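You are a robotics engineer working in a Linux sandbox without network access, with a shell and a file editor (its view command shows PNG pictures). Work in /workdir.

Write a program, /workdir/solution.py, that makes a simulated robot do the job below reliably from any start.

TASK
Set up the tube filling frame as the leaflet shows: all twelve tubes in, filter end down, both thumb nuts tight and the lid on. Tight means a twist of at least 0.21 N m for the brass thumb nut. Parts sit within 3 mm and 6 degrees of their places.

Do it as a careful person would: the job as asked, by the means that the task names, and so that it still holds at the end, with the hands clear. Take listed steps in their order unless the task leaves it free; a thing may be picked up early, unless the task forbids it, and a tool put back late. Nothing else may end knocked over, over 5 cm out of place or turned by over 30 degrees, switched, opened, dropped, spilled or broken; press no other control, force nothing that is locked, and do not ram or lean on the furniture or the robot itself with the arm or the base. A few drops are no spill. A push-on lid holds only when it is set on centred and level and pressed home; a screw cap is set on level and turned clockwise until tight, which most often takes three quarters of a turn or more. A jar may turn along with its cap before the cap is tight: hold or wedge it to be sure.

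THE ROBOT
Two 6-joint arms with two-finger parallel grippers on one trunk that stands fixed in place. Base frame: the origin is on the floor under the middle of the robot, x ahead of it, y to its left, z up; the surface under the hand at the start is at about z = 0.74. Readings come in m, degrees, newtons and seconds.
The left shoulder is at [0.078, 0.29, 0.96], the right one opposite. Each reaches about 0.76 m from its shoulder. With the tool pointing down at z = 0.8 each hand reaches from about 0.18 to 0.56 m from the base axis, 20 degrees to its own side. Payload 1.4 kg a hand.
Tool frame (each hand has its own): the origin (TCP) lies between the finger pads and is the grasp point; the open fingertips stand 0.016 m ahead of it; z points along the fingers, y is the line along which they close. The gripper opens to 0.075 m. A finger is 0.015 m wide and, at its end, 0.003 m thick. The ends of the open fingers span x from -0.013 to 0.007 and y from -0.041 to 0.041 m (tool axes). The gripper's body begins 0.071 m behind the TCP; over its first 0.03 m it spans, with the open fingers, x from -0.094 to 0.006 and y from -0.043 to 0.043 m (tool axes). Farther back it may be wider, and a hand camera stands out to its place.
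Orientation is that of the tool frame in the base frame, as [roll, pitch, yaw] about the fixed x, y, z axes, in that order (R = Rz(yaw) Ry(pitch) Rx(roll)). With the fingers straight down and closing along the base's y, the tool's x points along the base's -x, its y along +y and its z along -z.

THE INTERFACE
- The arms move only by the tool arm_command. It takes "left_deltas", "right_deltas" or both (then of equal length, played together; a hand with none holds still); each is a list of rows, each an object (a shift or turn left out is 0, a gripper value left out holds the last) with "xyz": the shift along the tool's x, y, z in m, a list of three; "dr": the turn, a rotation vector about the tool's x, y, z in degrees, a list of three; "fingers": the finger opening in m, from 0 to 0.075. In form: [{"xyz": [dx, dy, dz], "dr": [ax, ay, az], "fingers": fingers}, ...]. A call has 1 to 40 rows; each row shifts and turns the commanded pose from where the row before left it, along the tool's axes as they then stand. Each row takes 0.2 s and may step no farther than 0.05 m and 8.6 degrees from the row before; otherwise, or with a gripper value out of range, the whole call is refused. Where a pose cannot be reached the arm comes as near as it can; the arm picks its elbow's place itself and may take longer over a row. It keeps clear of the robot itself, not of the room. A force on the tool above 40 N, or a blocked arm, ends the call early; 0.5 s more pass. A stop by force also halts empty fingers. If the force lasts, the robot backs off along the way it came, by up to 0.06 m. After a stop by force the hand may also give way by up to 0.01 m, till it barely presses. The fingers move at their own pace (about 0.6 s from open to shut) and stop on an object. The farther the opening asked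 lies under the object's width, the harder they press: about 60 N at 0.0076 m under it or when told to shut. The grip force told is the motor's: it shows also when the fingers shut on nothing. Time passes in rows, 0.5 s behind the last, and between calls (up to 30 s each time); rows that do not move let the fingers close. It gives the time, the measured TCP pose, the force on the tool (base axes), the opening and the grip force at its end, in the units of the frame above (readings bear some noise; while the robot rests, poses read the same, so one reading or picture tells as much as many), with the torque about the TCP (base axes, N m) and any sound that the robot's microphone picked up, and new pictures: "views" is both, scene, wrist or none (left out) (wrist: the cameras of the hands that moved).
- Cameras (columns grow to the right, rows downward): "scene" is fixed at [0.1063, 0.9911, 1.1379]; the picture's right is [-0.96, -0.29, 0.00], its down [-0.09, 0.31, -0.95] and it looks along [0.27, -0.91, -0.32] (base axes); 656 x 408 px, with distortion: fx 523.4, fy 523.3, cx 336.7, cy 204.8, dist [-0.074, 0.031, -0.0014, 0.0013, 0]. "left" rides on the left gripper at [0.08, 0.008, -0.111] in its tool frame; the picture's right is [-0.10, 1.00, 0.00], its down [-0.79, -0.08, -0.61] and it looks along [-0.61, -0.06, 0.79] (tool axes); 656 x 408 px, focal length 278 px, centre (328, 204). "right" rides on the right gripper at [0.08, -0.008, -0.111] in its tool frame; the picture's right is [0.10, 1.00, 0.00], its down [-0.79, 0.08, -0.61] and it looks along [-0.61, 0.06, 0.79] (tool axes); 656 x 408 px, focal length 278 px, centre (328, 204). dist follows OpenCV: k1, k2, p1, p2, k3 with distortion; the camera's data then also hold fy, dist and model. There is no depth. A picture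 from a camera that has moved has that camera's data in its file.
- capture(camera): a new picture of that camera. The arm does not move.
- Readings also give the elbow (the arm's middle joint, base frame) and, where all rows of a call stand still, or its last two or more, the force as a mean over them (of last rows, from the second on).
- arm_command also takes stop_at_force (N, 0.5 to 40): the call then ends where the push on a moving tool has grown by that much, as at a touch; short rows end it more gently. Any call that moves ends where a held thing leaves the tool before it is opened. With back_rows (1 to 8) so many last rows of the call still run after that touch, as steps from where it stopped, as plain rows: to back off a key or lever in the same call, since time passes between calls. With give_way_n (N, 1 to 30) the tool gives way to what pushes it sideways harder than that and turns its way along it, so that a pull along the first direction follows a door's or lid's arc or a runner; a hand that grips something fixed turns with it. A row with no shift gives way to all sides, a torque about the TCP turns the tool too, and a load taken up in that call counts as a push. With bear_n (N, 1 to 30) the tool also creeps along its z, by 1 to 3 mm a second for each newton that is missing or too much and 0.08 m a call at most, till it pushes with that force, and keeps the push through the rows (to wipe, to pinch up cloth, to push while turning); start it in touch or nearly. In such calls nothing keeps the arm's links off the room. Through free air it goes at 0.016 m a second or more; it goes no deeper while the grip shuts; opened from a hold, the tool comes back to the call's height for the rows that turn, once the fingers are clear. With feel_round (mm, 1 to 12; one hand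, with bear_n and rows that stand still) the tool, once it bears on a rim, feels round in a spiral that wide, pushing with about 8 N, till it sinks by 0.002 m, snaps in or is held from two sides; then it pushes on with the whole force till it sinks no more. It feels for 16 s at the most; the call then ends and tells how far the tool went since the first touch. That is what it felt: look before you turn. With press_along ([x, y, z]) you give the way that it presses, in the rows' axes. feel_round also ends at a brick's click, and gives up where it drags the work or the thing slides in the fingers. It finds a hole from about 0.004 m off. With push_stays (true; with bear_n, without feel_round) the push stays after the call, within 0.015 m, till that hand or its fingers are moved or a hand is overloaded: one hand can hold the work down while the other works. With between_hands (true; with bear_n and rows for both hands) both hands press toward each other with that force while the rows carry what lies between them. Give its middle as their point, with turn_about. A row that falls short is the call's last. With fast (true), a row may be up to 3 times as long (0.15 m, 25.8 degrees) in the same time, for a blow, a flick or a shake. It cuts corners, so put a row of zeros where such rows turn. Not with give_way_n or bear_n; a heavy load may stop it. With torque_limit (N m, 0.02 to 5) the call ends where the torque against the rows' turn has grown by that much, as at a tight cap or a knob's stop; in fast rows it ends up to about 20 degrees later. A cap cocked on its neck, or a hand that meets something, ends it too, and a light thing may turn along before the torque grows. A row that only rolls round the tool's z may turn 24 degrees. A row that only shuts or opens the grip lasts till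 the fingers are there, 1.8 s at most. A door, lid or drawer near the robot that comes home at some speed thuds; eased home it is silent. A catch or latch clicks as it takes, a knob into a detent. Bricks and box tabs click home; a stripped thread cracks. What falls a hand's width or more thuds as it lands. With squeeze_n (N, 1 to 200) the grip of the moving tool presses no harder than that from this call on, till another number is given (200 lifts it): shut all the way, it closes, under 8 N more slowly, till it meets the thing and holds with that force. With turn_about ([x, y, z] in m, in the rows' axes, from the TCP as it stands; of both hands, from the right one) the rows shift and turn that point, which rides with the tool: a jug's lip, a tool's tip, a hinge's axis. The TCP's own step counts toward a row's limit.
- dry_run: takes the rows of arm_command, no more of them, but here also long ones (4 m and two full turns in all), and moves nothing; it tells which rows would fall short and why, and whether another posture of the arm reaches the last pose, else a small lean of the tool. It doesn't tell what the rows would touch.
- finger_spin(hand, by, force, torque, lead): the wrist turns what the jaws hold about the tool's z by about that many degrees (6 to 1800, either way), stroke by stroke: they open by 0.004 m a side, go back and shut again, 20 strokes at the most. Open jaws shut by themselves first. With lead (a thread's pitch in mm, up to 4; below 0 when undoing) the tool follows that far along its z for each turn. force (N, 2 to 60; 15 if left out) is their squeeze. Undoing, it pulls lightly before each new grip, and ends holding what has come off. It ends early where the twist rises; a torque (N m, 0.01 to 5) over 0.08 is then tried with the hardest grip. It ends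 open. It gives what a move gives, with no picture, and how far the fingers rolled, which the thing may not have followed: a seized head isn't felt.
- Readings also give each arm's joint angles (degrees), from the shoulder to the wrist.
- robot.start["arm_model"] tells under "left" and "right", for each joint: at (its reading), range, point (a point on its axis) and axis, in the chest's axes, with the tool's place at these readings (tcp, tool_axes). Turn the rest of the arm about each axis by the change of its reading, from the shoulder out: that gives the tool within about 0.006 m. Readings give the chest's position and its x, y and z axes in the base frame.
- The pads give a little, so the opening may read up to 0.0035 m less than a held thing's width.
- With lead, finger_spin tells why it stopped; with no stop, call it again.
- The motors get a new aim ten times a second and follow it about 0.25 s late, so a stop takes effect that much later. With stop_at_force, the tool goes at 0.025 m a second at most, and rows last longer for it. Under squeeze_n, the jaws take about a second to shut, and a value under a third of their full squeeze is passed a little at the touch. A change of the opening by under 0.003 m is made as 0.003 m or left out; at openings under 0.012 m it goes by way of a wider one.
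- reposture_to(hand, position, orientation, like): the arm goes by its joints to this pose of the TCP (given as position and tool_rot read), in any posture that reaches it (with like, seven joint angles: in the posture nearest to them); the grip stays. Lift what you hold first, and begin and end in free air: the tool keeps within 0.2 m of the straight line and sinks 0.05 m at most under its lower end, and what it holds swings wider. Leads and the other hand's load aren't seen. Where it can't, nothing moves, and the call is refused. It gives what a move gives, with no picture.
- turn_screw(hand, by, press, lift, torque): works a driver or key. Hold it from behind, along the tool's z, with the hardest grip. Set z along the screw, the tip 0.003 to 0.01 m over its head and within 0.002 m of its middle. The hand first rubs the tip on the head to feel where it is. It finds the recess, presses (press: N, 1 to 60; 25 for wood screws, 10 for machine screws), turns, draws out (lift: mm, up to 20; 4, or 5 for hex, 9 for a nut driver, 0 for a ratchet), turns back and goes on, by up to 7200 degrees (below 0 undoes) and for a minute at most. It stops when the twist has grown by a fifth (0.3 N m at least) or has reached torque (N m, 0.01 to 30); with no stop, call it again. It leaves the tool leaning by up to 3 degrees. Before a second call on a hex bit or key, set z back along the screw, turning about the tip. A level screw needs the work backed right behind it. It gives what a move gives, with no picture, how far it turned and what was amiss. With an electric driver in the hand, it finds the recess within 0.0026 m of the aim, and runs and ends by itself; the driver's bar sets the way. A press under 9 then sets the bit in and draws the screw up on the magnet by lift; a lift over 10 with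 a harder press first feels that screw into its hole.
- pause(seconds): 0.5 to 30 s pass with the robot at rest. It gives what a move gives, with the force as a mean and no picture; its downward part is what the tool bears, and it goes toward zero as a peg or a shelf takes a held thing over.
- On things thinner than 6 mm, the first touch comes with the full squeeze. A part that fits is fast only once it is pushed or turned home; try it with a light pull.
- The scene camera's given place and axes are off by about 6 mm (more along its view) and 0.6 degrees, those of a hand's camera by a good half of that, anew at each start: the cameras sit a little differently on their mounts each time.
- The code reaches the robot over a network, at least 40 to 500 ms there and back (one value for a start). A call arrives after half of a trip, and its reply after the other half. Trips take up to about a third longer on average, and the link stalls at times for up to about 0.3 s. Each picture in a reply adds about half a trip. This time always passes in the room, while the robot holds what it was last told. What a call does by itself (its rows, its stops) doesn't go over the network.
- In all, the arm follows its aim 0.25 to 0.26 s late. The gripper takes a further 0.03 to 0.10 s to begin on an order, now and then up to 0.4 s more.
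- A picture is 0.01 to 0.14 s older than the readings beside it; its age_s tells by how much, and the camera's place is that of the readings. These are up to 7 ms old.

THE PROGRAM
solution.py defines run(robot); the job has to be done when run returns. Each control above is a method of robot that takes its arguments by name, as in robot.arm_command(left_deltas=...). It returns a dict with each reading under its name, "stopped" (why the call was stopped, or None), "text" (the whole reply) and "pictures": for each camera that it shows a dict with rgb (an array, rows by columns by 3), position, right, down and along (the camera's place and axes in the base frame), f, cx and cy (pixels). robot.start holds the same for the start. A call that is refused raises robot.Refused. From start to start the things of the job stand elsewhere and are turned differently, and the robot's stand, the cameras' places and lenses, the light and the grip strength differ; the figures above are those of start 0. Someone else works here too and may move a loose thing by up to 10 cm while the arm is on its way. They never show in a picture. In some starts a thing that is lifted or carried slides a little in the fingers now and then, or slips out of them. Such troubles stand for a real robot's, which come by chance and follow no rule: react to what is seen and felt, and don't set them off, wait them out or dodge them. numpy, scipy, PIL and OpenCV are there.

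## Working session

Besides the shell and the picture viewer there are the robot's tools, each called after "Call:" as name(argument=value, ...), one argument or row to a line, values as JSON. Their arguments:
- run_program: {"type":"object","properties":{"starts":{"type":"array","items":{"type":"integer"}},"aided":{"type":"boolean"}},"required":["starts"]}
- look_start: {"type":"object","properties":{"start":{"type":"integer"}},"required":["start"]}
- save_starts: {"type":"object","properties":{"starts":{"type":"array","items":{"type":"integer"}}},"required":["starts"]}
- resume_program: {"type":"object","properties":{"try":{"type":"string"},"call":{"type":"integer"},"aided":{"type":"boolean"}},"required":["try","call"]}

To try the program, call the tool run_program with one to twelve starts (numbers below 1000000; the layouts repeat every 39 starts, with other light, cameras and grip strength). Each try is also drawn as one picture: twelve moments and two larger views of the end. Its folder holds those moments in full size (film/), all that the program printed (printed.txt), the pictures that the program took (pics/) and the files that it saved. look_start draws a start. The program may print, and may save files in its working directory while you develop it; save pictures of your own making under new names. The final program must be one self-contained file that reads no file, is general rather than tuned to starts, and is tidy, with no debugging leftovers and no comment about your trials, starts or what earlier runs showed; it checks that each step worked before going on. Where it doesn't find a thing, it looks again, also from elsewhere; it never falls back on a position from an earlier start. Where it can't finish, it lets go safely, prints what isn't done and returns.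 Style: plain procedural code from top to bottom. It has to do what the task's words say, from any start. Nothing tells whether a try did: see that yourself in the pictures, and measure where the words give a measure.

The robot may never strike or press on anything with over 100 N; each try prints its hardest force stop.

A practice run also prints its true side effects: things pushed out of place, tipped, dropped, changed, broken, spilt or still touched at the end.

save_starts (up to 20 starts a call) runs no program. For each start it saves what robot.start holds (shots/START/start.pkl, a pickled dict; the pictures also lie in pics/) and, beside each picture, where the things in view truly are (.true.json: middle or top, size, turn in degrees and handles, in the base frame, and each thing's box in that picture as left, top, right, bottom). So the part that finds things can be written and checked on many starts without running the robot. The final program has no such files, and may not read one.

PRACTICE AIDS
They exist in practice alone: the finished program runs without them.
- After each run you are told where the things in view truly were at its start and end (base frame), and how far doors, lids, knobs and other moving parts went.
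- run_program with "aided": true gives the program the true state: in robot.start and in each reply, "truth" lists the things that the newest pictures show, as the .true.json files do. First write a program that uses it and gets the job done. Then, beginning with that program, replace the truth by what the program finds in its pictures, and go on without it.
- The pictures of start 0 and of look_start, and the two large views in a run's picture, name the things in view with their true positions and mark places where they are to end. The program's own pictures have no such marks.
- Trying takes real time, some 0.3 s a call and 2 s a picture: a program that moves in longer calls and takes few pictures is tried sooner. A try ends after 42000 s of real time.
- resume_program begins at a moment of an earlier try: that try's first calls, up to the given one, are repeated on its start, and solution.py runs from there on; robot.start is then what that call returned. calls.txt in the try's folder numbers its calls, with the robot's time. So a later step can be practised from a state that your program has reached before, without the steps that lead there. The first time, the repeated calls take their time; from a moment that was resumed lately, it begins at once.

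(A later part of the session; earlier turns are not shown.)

```bash
cd /workdir; ls runs | tail -14; grep -E "AUDIT|RAISE|LOST" runs/041_*/trace.txt | cut -c1-220; echo; grep -cE "" dev/sim2_a.txt; grep -E "FAIL|RETRY" dev/sim2_a.txt | cut -c1-220 | head -60; ps aux | grep python | head
```

```text
040_start212
040_start213
041_start214
041_start215
041_start216
041_start218
041_start219
041_start222
041_start223
041_start225
041_start227
041_start229
041_start231
041_start233
runs/041_start214/trace.txt:c736 p254 t2054  AUDIT tilt 0 0.1:0.22 0.3:0.23 1.0:0.30 2.1:0.32 2.8:0.35 3.9:0.37 4.7:0.42 5.8:0.44 7.2:0.46 9.1:0.51
runs/041_start215/trace.txt:c453 p165 t978     RAISE the left hand has met something
runs/041_start215/trace.txt:c464 p168 t993     RAISE the left hand has met something
runs/041_start215/trace.txt:c484 p177 t1033     RAISE the left hand has met something
runs/041_start215/trace.txt:c630 p232 t1337     RAISE out of reach
runs/041_start215/trace.txt:c641 p235 t1363    RAISE the fingers have missed the nut's rim
runs/041_start215/trace.txt:c662 p253 t1420      RAISE the nut is nowhere to be seen
runs/041_start215/trace.txt:c676 p265 t1461    RAISE the nut is nowhere to be seen
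runs/041_start215/trace.txt:c690 p277 t1503    RAISE the nut is nowhere to be seen
runs/041_start215/trace.txt:c704 p289 t1550    RAISE the nut is nowhere to be seen
runs/041_start215/trace.txt:c718 p301 t1595    RAISE the nut is nowhere to be seen
runs/041_start216/trace.txt:c37 p21 t139      RAISE stopped in row 3 (right hand): the force on the tool passed its limit 
runs/041_start216/trace.txt:c478 p190 t1053     RAISE out of reach
runs/041_start216/trace.txt:c598 p227 t1418     RAISE out of reach
runs/041_start216/trace.txt:c714 p249 t1762     RAISE out of reach
runs/041_start216/trace.txt:c748 p254 t1837  AUDIT tilt 0 0.3:0.20 0.4:0.36 0.6:0.45 0.9:0.51 1.7:0.58 2.5:0.63 4.1:0.44 5.0:0.53 7.1:0.47 9.2:0.44
runs/041_start218/trace.txt:c49 p29 t156    RAISE stopped in row 8 (left hand): the held thing left the tool; the comman
runs/041_start218/trace.txt:c716 p248 t1696  AUDIT tilt 0 0.4:0.12 0.6:0.27 1.1:0.35 2.0:0.37 3.1:0.36 4.0:0.37 4.9:0.37 5.8:0.41 7.5:0.42 9.6:0.49
runs/041_start219/trace.txt:c538 p207 t1060    RAISE stopped in row 5 (right hand): the held thing left the tool; the comma
runs/041_start219/trace.txt:c761 p256 t1674  AUDIT tilt 8 0.2:0.11 0.2:0.20 0.6:0.31 1.5:0.32 2.6:0.31 3.4:0.32 4.4:0.33 5.3:0.41 6.9:0.45 8.8:0.46
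runs/041_start222/trace.txt:c668 p232 t1394     RAISE out of reach
runs/041_start222/trace.txt:c792 p257 t1735  AUDIT tilt 8 0.1:0.21 0.3:0.32 0.5:0.42 1.2:0.52 2.0:0.49 3.0:0.51 4.0:0.55 4.8:0.56 6.4:0.64 8.8:0.55
runs/041_start223/trace.txt:c92 p25 t239    RAISE stopped in row 6 (left hand): the held thing left the tool; the comman
runs/041_start223/trace.txt:c653 p235 t1192    RAISE stopped in row 5 (right hand): the held thing left the tool; the comma
runs/041_start223/trace.txt:c845 p278 t1777  AUDIT tilt 0 0.1:0.13 0.4:0.25 0.6:0.37 0.8:0.44 1.7:0.56 2.3:0.54 3.5:0.53 4.4:0.45 6.3:0.55 8.6:0.49
runs/041_start225/trace.txt:c724 p263 t1706  AUDIT tilt 8 0.2:0.17 0.4:0.37 1.0:0.35 2.0:0.44 2.7:0.44 3.6:0.45 4.4:0.41 5.5:0.44 7.4:0.52 9.1:0.53
runs/041_start227/trace.txt:c786 p260 t1911  AUDIT tilt 0 0.1:0.22 0.3:0.32 0.7:0.36 1.8:0.43 2.3:0.45 3.2:0.46 4.1:0.50 5.2:0.51 6.9:0.54 9.1:0.50
runs/041_start229/trace.txt:c436 p169 t1007   RAISE the sleeve is out of reach
runs/041_start231/trace.txt:c845 p273 t1828  AUDIT tilt 8 0.2:0.17 0.3:0.28 0.7:0.38 1.5:0.42 2.4:0.45 3.4:0.45 4.4:0.49 5.2:0.54 6.9:0.54 8.9:0.56
runs/041_start233/trace.txt:c826 p287 t2199  AUDIT tilt 0 0.0:0.10 0.3:0.24 0.6:0.38 1.4:0.39 2.0:0.43 2.9:0.43 3.7:0.46 4.8:0.50 6.8:0.52 8.8:0.54
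runs/041_start233/trace.txt:c834 p288 t2222     RAISE the fingers met 0 mm instead of the lid

166
34:231 26s 295M 76c stage:rlid stage:rnut 1 stage:lsleeve 1 tow:base168 tow:base144 st10.1 RETRY(the pad is out of reach) RETRY(the pad is out of reach) RETRY(the pad is out of reach) RETRY(the pad is out of reach) RETRY
77:221 27s 298M 76c stage:rnut 1 stage:rsleeve 1 tow:base72 tow:base192 tow:base120 st2.3 RETRY(the pad is out of reach) RETRY(the pad is out of reach) RETRY(the pad is out of reach) RETRY(the pad is out of reach) RETRY(
79:226 26s 298M 311c stage:rsleeve 1 tow:base168 tow:base168 st8.0 stage:lblock tow:pad240 l:pad(drop23) l:block(drop41) r:sleeve 1 r:sleeve 2 RETRY(the tray is out of reach) RETRY(the tray is out of reach) RETRY(the tra
83:232 16s 298M 44c tow:base192 tow:base192 st7.4 RETRY(the pad is out of reach) RETRY(the pad is out of reach) RETRY(the pad is out of reach) RETRY(the pad is out of reach) RETRY(the pad is out of reach) RETRY(the pad i
86:197 16s 298M 400c st4.2 stage:lblock tow:pad168 l:pad(drop5) l:block l:sleeve 1 RETRY(no free air over the right hand's goal) RETRY(no free air over the right hand's goal) r:sleeve 2 l:tray l:nut 1 stage:rnut 2 l:nut 
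134:197 15s 300M 384c tow:base192 st3.9 l:pad(drop47) l:block l:sleeve 1 l:sleeve 2 stage:rtray l:tray l:nut 1 RETRY(no free air over the right hand's goal) RETRY(no free air over the right hand's goal) r:nut 2 l40 l40 l
agent    13115  0.0  0.0   4320  2668 ?        S    09:18   0:00 grep python
```

```bash
cd /workdir; wc src/*.py
```

```text
   345   1819  13470 src/a_core.py
   494   3505  26741 src/b_see.py
   224   1385  10770 src/c_space.py
   228   1320  10533 src/d_move.py
   393   2851  20612 src/e_plan.py
   173    990   7984 src/f_watch.py
   343   1940  15318 src/g_job.py
   130    718   5609 src/h_end.py
  2330  14528 111037 total
```

```bash
cd /workdir; cat src/a_core.py src/c_space.py
```

```text
"""Set up the tube filling frame: pad, block, twelve tubes, sleeves, tray, thumb nuts and lid.

Lengths are in mm, angles in radians, and z counts from the table top. One Kalman filter holds the errors of both
arms and the poses of all parts; every picture of a hand camera corrects it by the parts' edges.
"""
import itertools

import cv2
import numpy as np
from scipy.spatial.transform import Rotation

DEG = np.pi / 180
TABLE_HEIGHT = 740.0
SIDE = {"left": 1, "right": -1}
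OTHER = {"left": "right", "right": "left"}
S = {}

# ---------------------------------------------------------------- rigid motions


def shift(x=0.0, y=0.0, z=0.0):
    x, y, z = np.broadcast_arrays(x, y, z)
    pose = np.tile(np.eye(4), x.shape + (1, 1))
    pose[..., 0, 3], pose[..., 1, 3], pose[..., 2, 3] = x, y, z
    return pose


def turn(axis, angle):
    pose = np.tile(np.eye(4), np.shape(angle) + (1, 1))
    i, j = (axis + 1) % 3, (axis + 2) % 3
    pose[..., i, i] = pose[..., j, j] = np.cos(angle)
    pose[..., j, i], pose[..., i, j] = np.sin(angle), -np.sin(angle)
    return pose


def flat(x, y, yaw=0.0):
    return shift(x, y) @ turn(2, yaw)


def inverse(pose):
    result = pose.copy()
    result[..., :3, :3] = np.swapaxes(pose[..., :3, :3], -1, -2)
    result[..., :3, 3] = -(pose[..., None, :3, 3] @ pose[..., :3, :3])[..., 0, :]
    return result


def apply(pose, points):
    points = np.asarray(points, float)
    if points.ndim == 1:
        return pose[..., :3, :3] @ points + pose[..., :3, 3]
    return points @ np.swapaxes(pose[..., :3, :3], -1, -2) + pose[..., None, :3, 3]


def to_pose(step):
    pose = shift(*step[3:])
    pose[:3, :3] = cv2.Rodrigues(np.array(step[:3], float))[0]
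    return pose


def to_step(pose):
    return np.r_[Rotation.from_matrix(pose[:3, :3]).as_rotvec(), pose[:3, 3]]


def adjoint(pose):
    matrix = np.zeros((6, 6))
    matrix[:3, :3] = matrix[3:, 3:] = pose[:3, :3]
    matrix[3:, :3] = np.cross(pose[:3, 3], pose[:3, :3].T).T
    return matrix


def length(vectors):
    return np.linalg.norm(vectors, axis=-1)


def unit(vectors):
    return vectors / (length(vectors)[..., None] + 1e-12)


def heading(pose):
    return np.arctan2(pose[..., 1, 0], pose[..., 0, 0])


def wrap(angle, period=2 * np.pi):
    return (angle + period / 2) % period - period / 2


def spread(turns, shifts):
    """Six standard deviations from degrees and mm."""
    return np.r_[np.broadcast_to(turns, 3) * DEG, np.broadcast_to(shifts, 3)]


# ---------------------------------------------------------------- arms

SHOULDER = {hand: shift(60, 300 * side, 220) for hand, side in SIDE.items()}
LINKS = (shift(), shift(20), shift(0, 0, 264), shift(-60, 0, 245), shift(0, 0, 74), shift())
AXES = (2, 1, 1, 1, 0, 2)
WRIST_TO_TCP = shift(44, 0, 166.3)
JOINT_LOW = np.array([-125, -80, -90, -84, -84, -113]) * DEG
# near the straight arm a degree of the elbow gives little reach, so there it counts for less room
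ELBOW_ROOM = np.array([(-60, 14, 22, 31.5, 52, 165), (-120, -5.5, -4, 0, 16, 129)]) * DEG
JOINT_HIGH = np.array([125, 112, 165, 84, 84, 113]) * DEG
LINK_MASSES = [(1, (0, 0, 130), 1.4), (2, (-50, 0, 120), 1.0), (3, (20, 0, 50), 0.45), (4, (0, 0, 30), 0.4),
               (5, (5, 0, 80), 0.65)]
OFFSET, SAG, STAND, MOUNT, PLAY = (slice(i, i + 6) for i in range(0, 30, 6))
ARM_SLOT = {"left": slice(0, 30), "right": slice(30, 60)}
PLAY_SPREAD = np.array([0.08, 0.07, 0.07, 0.14, 0.14, 0.22]) * DEG
ARM_MEAN = np.r_[np.array([0, 0.3, 0, 0, 0, 0, 0, 0.04, 0.04, 0.65, 0.9, 0.3, 0, -0.85, 0]) * DEG, np.zeros(15)]
ARM_SPREAD = np.r_[np.array([1, 0.6, 0.8, 3, 2, 3, 0.01, 0.04, 0.04, 0.3, 0.4, 0.3]) * DEG,
                   spread(0.3, (8, 5, 3)), spread(0.35, 4), PLAY_SPREAD]


def azimuth(hand, pose):
    return np.arctan2(*(pose - SHOULDER[hand])[1::-1, 3])


def link_frames(hand, joints):
    frames, pose = [], SHOULDER[hand]
    for i in range(6):
        pose = pose @ LINKS[i] @ turn(AXES[i], joints[..., i])
        frames.append(pose)
    return frames + [pose @ WRIST_TO_TCP]


def ideal_joints(hand, pose):
    """Joint angles of a faultless arm for tool poses. Out of reach, the elbow's angle falls on below its range."""
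    wrist = inverse(SHOULDER[hand]) @ pose @ inverse(WRIST_TO_TCP)
    pan = np.arctan2(wrist[..., 1, 3], wrist[..., 0, 3])
    local = turn(2, -pan) @ wrist
    pitch = np.arctan2(local[..., 0, 2], local[..., 2, 2]) % (2 * np.pi)
    out, up = local[..., 0, 3] - 20 - 74 * np.sin(pitch), local[..., 2, 3] - 74 * np.cos(pitch)
    upper, fore = 264, np.hypot(60, 245)
    cosine = (out ** 2 + up ** 2 - upper ** 2 - fore ** 2) / (2 * upper * fore)
    bend = np.arccos(cosine.clip(-1, 1))
    shoulder = np.arctan2(out, up) - np.arctan2(fore * np.sin(bend), upper + fore * np.cos(bend))
    elbow = bend + np.arctan2(60, 245) - np.maximum(cosine - 1, 0)
    return np.stack([pan, shoulder, elbow, pitch - shoulder - elbow, -np.arcsin(local[..., 1, 2].clip(-1, 1)),
                     np.arctan2(local[..., 1, 0], local[..., 1, 1])], -1)


def gravity_torques(hand, joints, masses):
    frames, torques = link_frames(hand, joints), np.zeros(6)
    origins, axes = np.array(frames)[:6, :3, 3], np.array(frames)[range(6), :3, AXES]
    for link, point, mass in masses:
        levers = apply(frames[link], point) - origins
        torques[:link + 1] += 0.00981 * mass * (levers[:, 0] * axes[:, 1] - levers[:, 1] * axes[:, 0])[:link + 1]
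    return torques


def loads(hand):
    return [(6, S["pose"][name][:3, 3], MASS[kind(name)]) for name in children(hand)]


def weight_torques(hand, joints):
    return gravity_torques(hand, joints, LINK_MASSES + loads(hand))


def stand_error(hand):
    return SHOULDER[hand] @ to_pose(S["arms"][ARM_SLOT[hand]][STAND]) @ inverse(SHOULDER[hand])


def true_tool(hand, joints):
    """The tool's true pose at these joint readings, and how it depends on the filter's state."""
    errors, torques, stand = S["arms"][ARM_SLOT[hand]], weight_torques(hand, joints), stand_error(hand)
    frames = [stand @ f for f in link_frames(hand, joints + errors[OFFSET] + errors[SAG] * torques + errors[PLAY])]
    axes = np.array([frames[i][:3, AXES[i]] for i in range(6)])
    twists = np.c_[axes, np.cross([f[:3, 3] for f in frames[:6]], axes)].T
    jacobian = np.zeros((6, len(S["cov"])))
    jacobian[:, ARM_SLOT[hand]] = np.c_[twists, twists * torques, adjoint(SHOULDER[hand]), np.zeros((6, 6)), twists]
    return frames[6], jacobian


def true_camera(view):
    hand = view["hand"]
    pose, jacobian = true_tool(hand, view["joints"])
    pose = pose @ S["mount"][hand] @ to_pose(S["arms"][ARM_SLOT[hand]][MOUNT])
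    jacobian[:, ARM_SLOT[hand]][:, MOUNT] = adjoint(pose)
    return pose, jacobian


def tool(hand):
    return true_tool(hand, S["joints"][hand])[0]


def true_joints(hand, poses):
    return ideal_joints(hand, inverse(stand_error(hand)) @ poses)


def joint_room(hand, angles):
    """How far true joint angles lie inside their limits."""
    readings = angles - S["arms"][ARM_SLOT[hand]][OFFSET]
    room = np.minimum(readings - JOINT_LOW, JOINT_HIGH - readings).min(-1)
    return np.minimum(room, np.interp(angles[..., 2], *ELBOW_ROOM))


def readings_at(hand, angles):
    errors = S["arms"][ARM_SLOT[hand]]
    joints = angles - errors[OFFSET] - errors[PLAY]
    return joints - errors[SAG] * weight_torques(hand, joints)


def joints_for(hand, pose):
    """The joint readings at which the tool truly has this pose."""
    return readings_at(hand, true_joints(hand, pose))


# ---------------------------------------------------------------- parts

WOOD, BLUE, RED, BRASS, YELLOW, CORK, PALE, PAPER, BLACK, LIGHT, ANY = range(11)
POSTS = (-112, 112)
POST_TOP = 151
BLOCK_HOLES = [(28 * i - 70, y) for i in range(6) for y in (-14, 14)]
RACK_HOLES = [(32 * i - 80, y) for i in range(6) for y in (-18, 18)]
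# form, colour, x, y, half length or radius, half width, bottom and top; a plate shows only the outline of its top,
# and a wall only the outer side of that
SOLIDS = {
    "base": [("box", BLUE, 0, 0, 134.7, 39.4, 0.8, 14.5)] + [("rod", ANY, x, 0, 4, 4, 15, 149.6) for x in POSTS],
    "pad": [("box", RED, 0, 0, 128, 28, 0.5, 8)],
    "block": [("box", PALE, 0, 0, 128, 28, 0.6, 30)],
    "rack": [("box", ANY, 0, 0, 100, 37, 0, 29.5)],
    "tube": [("rod", PAPER, 0, 0, 3.92, 3.92, 30, 100), ("rod", CORK, 0, 0, 3.92, 3.92, 0, 30)],
    "sleeve": [("rod", BLACK, 0, 0, 11, 11, 0.3, 71)],
    "tray": [("plate", PALE, 0, 0, 127.8, 27.6, 0, 8.5)]
    + [("wall", PALE, 0, y, 88, 1.4, 9, 22.4) for y in (-26.4, 26.4)]
    + [("wall", ANY, x, 0, 1.2, 25, 9, 22.4) for x in (-86.2, 86.2)],
    "nut": [("rod", BRASS, 0, 0, 14.25, 14.25, 16, 27), ("rod", BRASS, 0, 0, 9, 9, 0, 16)],
    "lid": [("plate", YELLOW, 0, 0, 88, 28, 0, 10), ("rod", BLACK, 0, 0, 9.9, 9.9, 10, 29.3)],
}
# x, y, radius and height of the holes' mouths
HOLES = {
    "pad": [(x, 0, 4.6, 7.5) for x in POSTS],
    "block": [(x, 0, 4.4, 29) for x in POSTS] + [(x, y, 4.3, 28.9) for x, y in BLOCK_HOLES],
    "sleeve": [(0, 0, 4.6, 71)],
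    "tray": [(x, 0, 4.2, 8.6) for x in POSTS] + [(x, y, 8.8, 8.6) for x, y in BLOCK_HOLES],
    "nut": [(0, 0, 4.5, 27)],
}
MASS = {"base": 0, "pad": 0.13, "block": 0.45, "tube": 0, "sleeve": 0.03, "tray": 0.35, "nut": 0.06, "lid": 0.06}
TUBES = [f"tube {i + 1}" for i in range(12)]
SLEEVES, NUTS = ["sleeve 1", "sleeve 2"], ["nut 1", "nut 2"]
PARTS = ["base", "pad", "lid", "block", "tray", "rack"] + NUTS + SLEEVES + TUBES
PART_SLOT = {name: slice(60 + 6 * i, 66 + 6 * i) for i, name in enumerate(PARTS)}
LONG_PARTS = ("pad", "block", "tray")


def kind(name):
    return name.split()[0]


def children(parent):
    return [name for name, holder in S["parent"].items() if holder == parent]


def family(name):
    return [name] + [member for child in children(name) for member in family(child)]


def where(name):
    """A part's pose in the room. Each pose is kept relative to what carries the part."""
    if name is None:
        return np.eye(4)
    if name in SIDE:
        return tool(name)
    return where(S["parent"][name]) @ S["pose"][name]


def upright(name):
    """A frame at a part's place that has the room's axes."""
    return shift(*where(name)[:3, 3])


def where_with_jacobian(name):
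    if name is None:
        return np.eye(4), np.zeros((6, len(S["cov"])))
    if name in SIDE:
        return true_tool(name, S["joints"][name])
    pose, jacobian = where_with_jacobian(S["parent"][name])
    pose = pose @ S["pose"][name]
    jacobian[:, PART_SLOT[name]] = adjoint(pose)
    return pose, jacobian


def loosen(name, deviations, frame=None):
    """Add doubt to a part's pose, given about the axes of a frame in the room (by default level, at the part)."""
    pose = where(name)
    if frame is None:
        frame = flat(pose[0, 3], pose[1, 3], heading(pose)) @ shift(0, 0, pose[2, 3])
    factor = adjoint(inverse(pose) @ frame) * deviations
    S["cov"][PART_SLOT[name], PART_SLOT[name]] += factor @ factor.T


def set_pose(name, parent, pose, deviations, frame=None):
    S["parent"][name], S["pose"][name] = parent, inverse(where(parent)) @ pose
    S["cov"][PART_SLOT[name]] = S["cov"][:, PART_SLOT[name]] = 0
    loosen(name, deviations, frame)


def on_table(degrees, distance):
    return spread((0.05, 0.05, degrees), (distance, distance, 0.2))


def correct(change):
    S["arms"] += change[:60]
    for name in S["pose"]:
        S["pose"][name] = S["pose"][name] @ to_pose(change[PART_SLOT[name]])


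def age_filter(hand, travel, amount=1):
    """The play in the joints changes when the arm moves."""
    keep = np.exp(-travel / (12 * DEG))
    slot = np.arange(60)[ARM_SLOT[hand]]
    play, offset = slot[PLAY], slot[OFFSET]
    S["arms"][play] *= keep
    S["cov"][play] *= keep
    S["cov"][:, play] *= keep
    S["cov"][play, play] += (1 - keep ** 2) * (amount * PLAY_SPREAD) ** 2
    S["cov"][offset, offset] += (1 - keep ** 2) * (0.2 * PLAY_SPREAD) ** 2


def note_readings(reply):
    S["reply"] = reply
    for hand in SIDE:
        pose = shift(*(1000 * np.array(reply[hand + "_position"]) - (0, 0, TABLE_HEIGHT)))
        pose[:3, :3] = Rotation.from_euler("xyz", reply[hand + "_tool_rot"], degrees=True).as_matrix()
        joints = ideal_joints(hand, pose)
        if hand in S["joints"]:
            travel = length(joints - S["joints"][hand])
            age_filter(hand, travel + min(10 * travel, 1.5 * DEG))
        S["joints"][hand], S["opening"][hand] = joints, 1000 * reply[hand + "_opening"]


def begin(robot):
    S.clear()
    S.update(robot=robot, arms=np.tile(ARM_MEAN, 2), parent={}, pose={}, joints={}, opening={}, mount={}, fits={},
             cov=np.diag(np.r_[ARM_SPREAD, ARM_SPREAD, np.zeros(6 * len(PARTS))] ** 2),
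             wood={hand: np.array([0.19, 0.29, 5.0]) for hand in SIDE})
    note_readings(robot.start)
    S.update(aim=dict(S["joints"]), slack={hand: np.zeros(6) for hand in SIDE}, inland=None, doubted=set(), last={},
             bias={hand: np.zeros(6) for hand in SIDE}, lead={}, hold={}, random=np.random.default_rng(0),
             posture=(None, np.zeros(6)), failures=[])
    for hand in SIDE:
        picture = robot.start["pictures"][hand]
        camera = shift(*(1000 * np.array(picture["position"]) - (0, 0, TABLE_HEIGHT)))
        camera[:3, :3] = Rotation.from_matrix(np.array([picture[k] for k in ("right", "down", "along")]).T).as_matrix()
        S["mount"][hand] = inverse(link_frames(hand, S["joints"][hand])[6]) @ camera


# ---------------------------------------------------------------- free space

CELL, GRID_CORNER, GRID_SHAPE = 2.0, np.array([-100.0, -800.0]), (550, 850)
GRID = np.dstack([*(GRID_CORNER[:, None, None] + CELL * np.indices(GRID_SHAPE)), np.zeros(GRID_SHAPE)])
# margins sideways and upward: for grasps, for narrow ways, for wide ways, and round the centres of the arm's balls
MARGINS = ((4, 0.9), (12, 12), (24, 25), (56, 55))
SMALL_PARTS_TOP = 60
HAND_BALLS = np.array([(-44, 0, -120, 45), (-45, 0, -60, 68), (-12, 0, -10, 45), (45, 0, -120, 25), (88, 0, -120, 25)])
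BALL_RADII = np.r_[[radius for _, _, radius in ARM_BALLS], HAND_BALLS[:, 3]]


def cells(points):
    index = ((points[..., :2] - GRID_CORNER) / CELL + 0.5).astype(int)
    return index[..., 0].clip(0, GRID_SHAPE[0] - 1), index[..., 1].clip(0, GRID_SHAPE[1] - 1)


def distance_from(mask):
    return CELL * cv2.distanceTransform((~mask).astype(np.uint8), cv2.DIST_L2, 5)


def lattice(low, high, spacing):
    """Points on the faces of a box."""
    axes = [np.linspace(a, b, int(np.ceil((b - a) / spacing)) + 1) for a, b in zip(low, high)]
    points = np.stack(np.meshgrid(*axes), -1).reshape(-1, 3)
    return points[((points == low) | (points == high)).any(1)]


def solid_points(solid):
    form, _, x, y, half_x, half_y, bottom, top = solid
    if form != "rod":
        return lattice((x - half_x, y - half_y, bottom), (x + half_x, y + half_y, top), 14)
    return np.array([(x + half_x * np.cos(a), y + half_y * np.sin(a), z) for a in np.arange(12) * np.pi / 6
                     for z in np.linspace(bottom, top, 4)])


PART_POINTS = {part: [solid_points(solid) for solid in solids] for part, solids in SOLIDS.items()}
BODY_POINTS = np.vstack([lattice(low, high, 11) for low, high in HAND_BOXES])
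FINGER_POINTS = np.array([(x, y, z) for z in (16, 12, 8, 3, -2, -8, -14, -21, -29, -37, -45, -53, -61)
                          for front, back, thickness in [[np.interp(-z, -FINGER[:, 0], row) for row in FINGER.T[1:]]]
                          for x in np.linspace(back, front, 2 + int((front - back) / 9)) for y in (0, thickness)])


def hand_points(hand, opening):
    finger = FINGER_POINTS + (0, opening / 2, 0)
    return np.vstack([finger, finger * (1, -1, 1), BODY_POINTS * (1, SIDE[hand], 1)])


def part_points(name):
    """Points on a part and on all that it carries, in its own frame."""
    return np.vstack(PART_POINTS[kind(name)] + [apply(S["pose"][child], part_points(child)) for child in children(name)])


def carrier(name):
    """The hand that carries a part, or None."""
    return name if name is None or name in SIDE else carrier(S["parent"][name])


def part_heights(names):
    heights = np.zeros(GRID_SHAPE, np.float32)
    shapes = [apply(where(name), points) for name in names for points in PART_POINTS[kind(name)]]
    for points in sorted(shapes, key=lambda shape: shape[:, 2].max()):
        hull = cv2.convexHull(((points[:, :2] - GRID_CORNER)[:, ::-1] * 16 / CELL).round().astype(np.int32))
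        cv2.fillConvexPoly(heights, hull, float(points[:, 2].max()), shift=4)
    return heights


def standing(skip=()):
    return [name for name in S["pose"] if carrier(name) is None and name not in skip]


def with_robot(heights):
    x, y = GRID[..., 0], GRID[..., 1]
    return np.where(x > 170, heights, np.where((x < 100) & (abs(y) < 70), 900, 150)).astype(np.float32)


def map_table(views):
    """Find the bare table by its wood. What stands behind it is taken to be tall, the more so the farther back."""
    votes, chances = np.zeros((2,) + GRID_SHAPE)
    for view in views:
        points = apply(inverse(view["camera"]), GRID)
        index = pixel_index(view, project(view, points))
        seen = (points[..., 2] > 50) & (length(points) < 2.8 * view["camera"][2, 3]) & ~known_pixels(view, ())[index]
        votes += seen & (view["maps"][WOOD][index] > 0.6)
        chances += seen
    wood = (votes > 0.3 * chances) | (distance_from(part_heights(standing()) > 0) < 12)
    wood = distance_from(distance_from(distance_from(wood) > 3) > 12) < 9
    contours = cv2.findContours(wood.astype(np.uint8), cv2.RETR_EXTERNAL, cv2.CHAIN_APPROX_NONE)[0]
    bare = cv2.fillPoly(np.zeros(GRID_SHAPE, np.uint8), [max(contours, key=cv2.contourArea)], 1) > 0
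    behind = ~bare & (bare.cumsum(0) > 0)
    aside = ~bare.any(0)
    heights = np.where(behind, np.minimum(100 + 2.5 * distance_from(~behind), 300), 110 * aside)
    S.update(ground=with_robot(heights), inland=distance_from(~bare) - distance_from(bare), chances=chances)


def obstacles(skip=()):
    """For each margin, the height that a point has to keep."""
    heights, maps, reached = np.maximum(S["ground"], part_heights(standing(skip))), [], 0
    disc = np.hypot(*np.indices((5, 5)) - 2) < 2.3
    for sideways, upward in MARGINS:
        heights, reached = cv2.dilate(heights, disc.astype(np.uint8), iterations=(sideways - reached) // 4), sideways
        maps.append(np.maximum(heights, SMALL_PARTS_TOP * (sideways == 24)) + upward)
    return maps


def balls(hand, angles):
    centres = [arm_balls(hand, angles), apply(link_frames(hand, angles)[6], HAND_BALLS[:, :3])]
    return apply(stand_error(hand), np.concatenate(centres, -2))


def tool_poses(hand, angles):
    return stand_error(hand) @ link_frames(hand, angles)[6]


def angles_now(hand):
    return true_joints(hand, tool(hand))


def crowding(hand, angles, points, maps, level):
    """For rows of joint angles, how many of these tool points and of the arm's balls come too near to things."""
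    places = apply(tool_poses(hand, angles).astype(np.float32), points)
    centres = balls(hand, angles)[:, :len(ARM_BALLS)]
    lower = np.where((points[:, 2] < -10) & (level == 0), 4, 0)
    at_shoulder = (length(places[..., :2] - SHOULDER[hand][:2, 3]) < 95) & (places[..., 2] < 290)
    return ((at_shoulder | (places[..., 2] - lower < maps[level][cells(places)])).sum(1)
            + (centres[..., 2] < maps[3][cells(centres)]).sum(1))


def arm_gap(hand, angles):
    """For rows of joint angles, the gap to the other arm and to what that carries."""
    other = OTHER[hand]
    held = [apply(where(name), part_points(name)[::9]) for name in children(other)]
    centres = np.vstack([balls(other, angles_now(other))] + held)
    radii = np.r_[BALL_RADII, np.zeros(len(centres) - len(BALL_RADII))]
    return (length(balls(hand, angles)[:, :, None] - centres) - BALL_RADII[:, None] - radii).min((1, 2))


def line(start, end, step=3 * DEG):
    return np.linspace(start, end, 2 + int(abs(end - start).max() / step))


def straight(hand, start, end):
    """Joint angles along a straight way of the tool."""
    step = to_step(inverse(start) @ end)
    count = 2 + int(length(step[3:]) / 8 + length(step[:3]) / (3 * DEG))
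    return true_joints(hand, np.array([start @ to_pose(share * step) for share in np.linspace(0, 1, count)]))


def way_out(hand, pose, points, maps, level):
    """The way from a pose up into free air, as joint angles.

    Where it has to, it bends toward the shoulder or back along the fingers.
    """
    rises, room = np.arange(0, 240, 8), min(0, joint_room(hand, true_joints(hand, pose)))
    rooms = (room - 0.2 * DEG, max(room - 2.5 * DEG, -3.5 * DEG))
    backs = unit(np.array([SHOULDER[hand][:2, 3] - pose[:2, 3], -pose[:2, 2]]))
    bends = ((0, 0), (0.25, 40), (0.25, 16), (0.7, 40), (0.7, 16), (1.5, 40), (0.7, 0), (0.7, 72))
    for least_room, back, (slope, knee) in itertools.product(rooms, backs, bends):
        angles = true_joints(hand, shift(*np.outer(back, slope * np.maximum(rises - knee, 0)), rises) @ pose)
        angles = angles[np.cumprod(joint_room(hand, angles) > least_room) > 0]
        free = np.flatnonzero(crowding(hand, angles, points, maps, level) == 0)
        if len(free) and not (slope and crowding(hand, angles[1 + knee // 8:free[0] + 1], points, maps, 0).any()):
            return angles[:free[0] + 1]
    return None


def connect(hand, start, end, points, maps, level):
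    """Legs in joint space from one free posture to another, found by growing a random tree from each."""
    least_gap = min(60, *arm_gap(hand, np.array([start, end])) - 1)

    def free(first, second):
        angles = line(first, second, 2 * DEG)
        return all((crowding(hand, some, points, maps, level) == 0).all() and (arm_gap(hand, some) > least_gap).all()
                   for some in (angles[::-5], angles))

    def nearest(tree, angles):
        return tree[length((np.array([way[-1] for way in tree]) - angles) * (1, 1, 1, 0.6, 0.5, 0.3)).argmin()]

    trees, random = ([[start]], [[end]]), np.random.default_rng(0)
    way = [start, end] if free(start, end) else None
    for attempt in range(0 if way else 900):
        target = start + random.uniform(-0.2, 1.2) * (end - start) + random.normal((0, -0.4, 0, 0, 0, 0), 0.3)
        target[3] = np.pi - random.uniform(-10, 55) * DEG - target[1] - target[2]
        branch = nearest(trees[attempt % 2], target)
        target = branch[-1] + (target - branch[-1]) * min(1, random.uniform(0.1, 0.9) / length(target - branch[-1]))
        if joint_room(hand, target) > 0 and free(branch[-1], target):
            trees[attempt % 2].append(branch + [target])
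            other = nearest(trees[1 - attempt % 2], target)
            if free(target, other[-1]):
                way = (branch + [target] + other[::-1])[::-1 if attempt % 2 else 1]
                break
    legs = []
    while way and len(way) > 1:
        last = next((i for i in range(len(way) - 1, 1, -1) if free(way[0], way[i])), 1)
        legs, way = legs + [line(way[0], way[last])], way[last:]
    return legs


def ways(hand, poses, opening):
    """For wide margins and then for narrow ones: the ways out of these poses, with what is needed to join them."""
    maps = obstacles()
    held = [apply(S["pose"][name], part_points(name)) for name in children(hand)]
    points = np.vstack([hand_points(hand, opening)] + held)
    for level in (2, 1):
        legs = [way_out(hand, pose, points, maps, level) for pose in poses]
        if all(leg is not None for leg in legs):
            yield legs, (points, maps, level)


def above(hand, pose, opening):
    """The nearest pose in free air over this one."""
    for (leg,), _ in ways(hand, [pose], opening):
        return tool_poses(hand, leg[-1])
    raise RuntimeError(f"no free air over the {hand} hand's goal")


def route(hand, goal, opening):
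    """Legs in joint space that take the hand and its load out, across and down to a pose."""
    for (out, back), space in ways(hand, (tool(hand), goal), opening):
        across = connect(hand, out[-1], back[-1], *space)
        if across:
            return [out] + across + [back[::-1]]
    raise RuntimeError(f"no free way for the {hand} hand")
```

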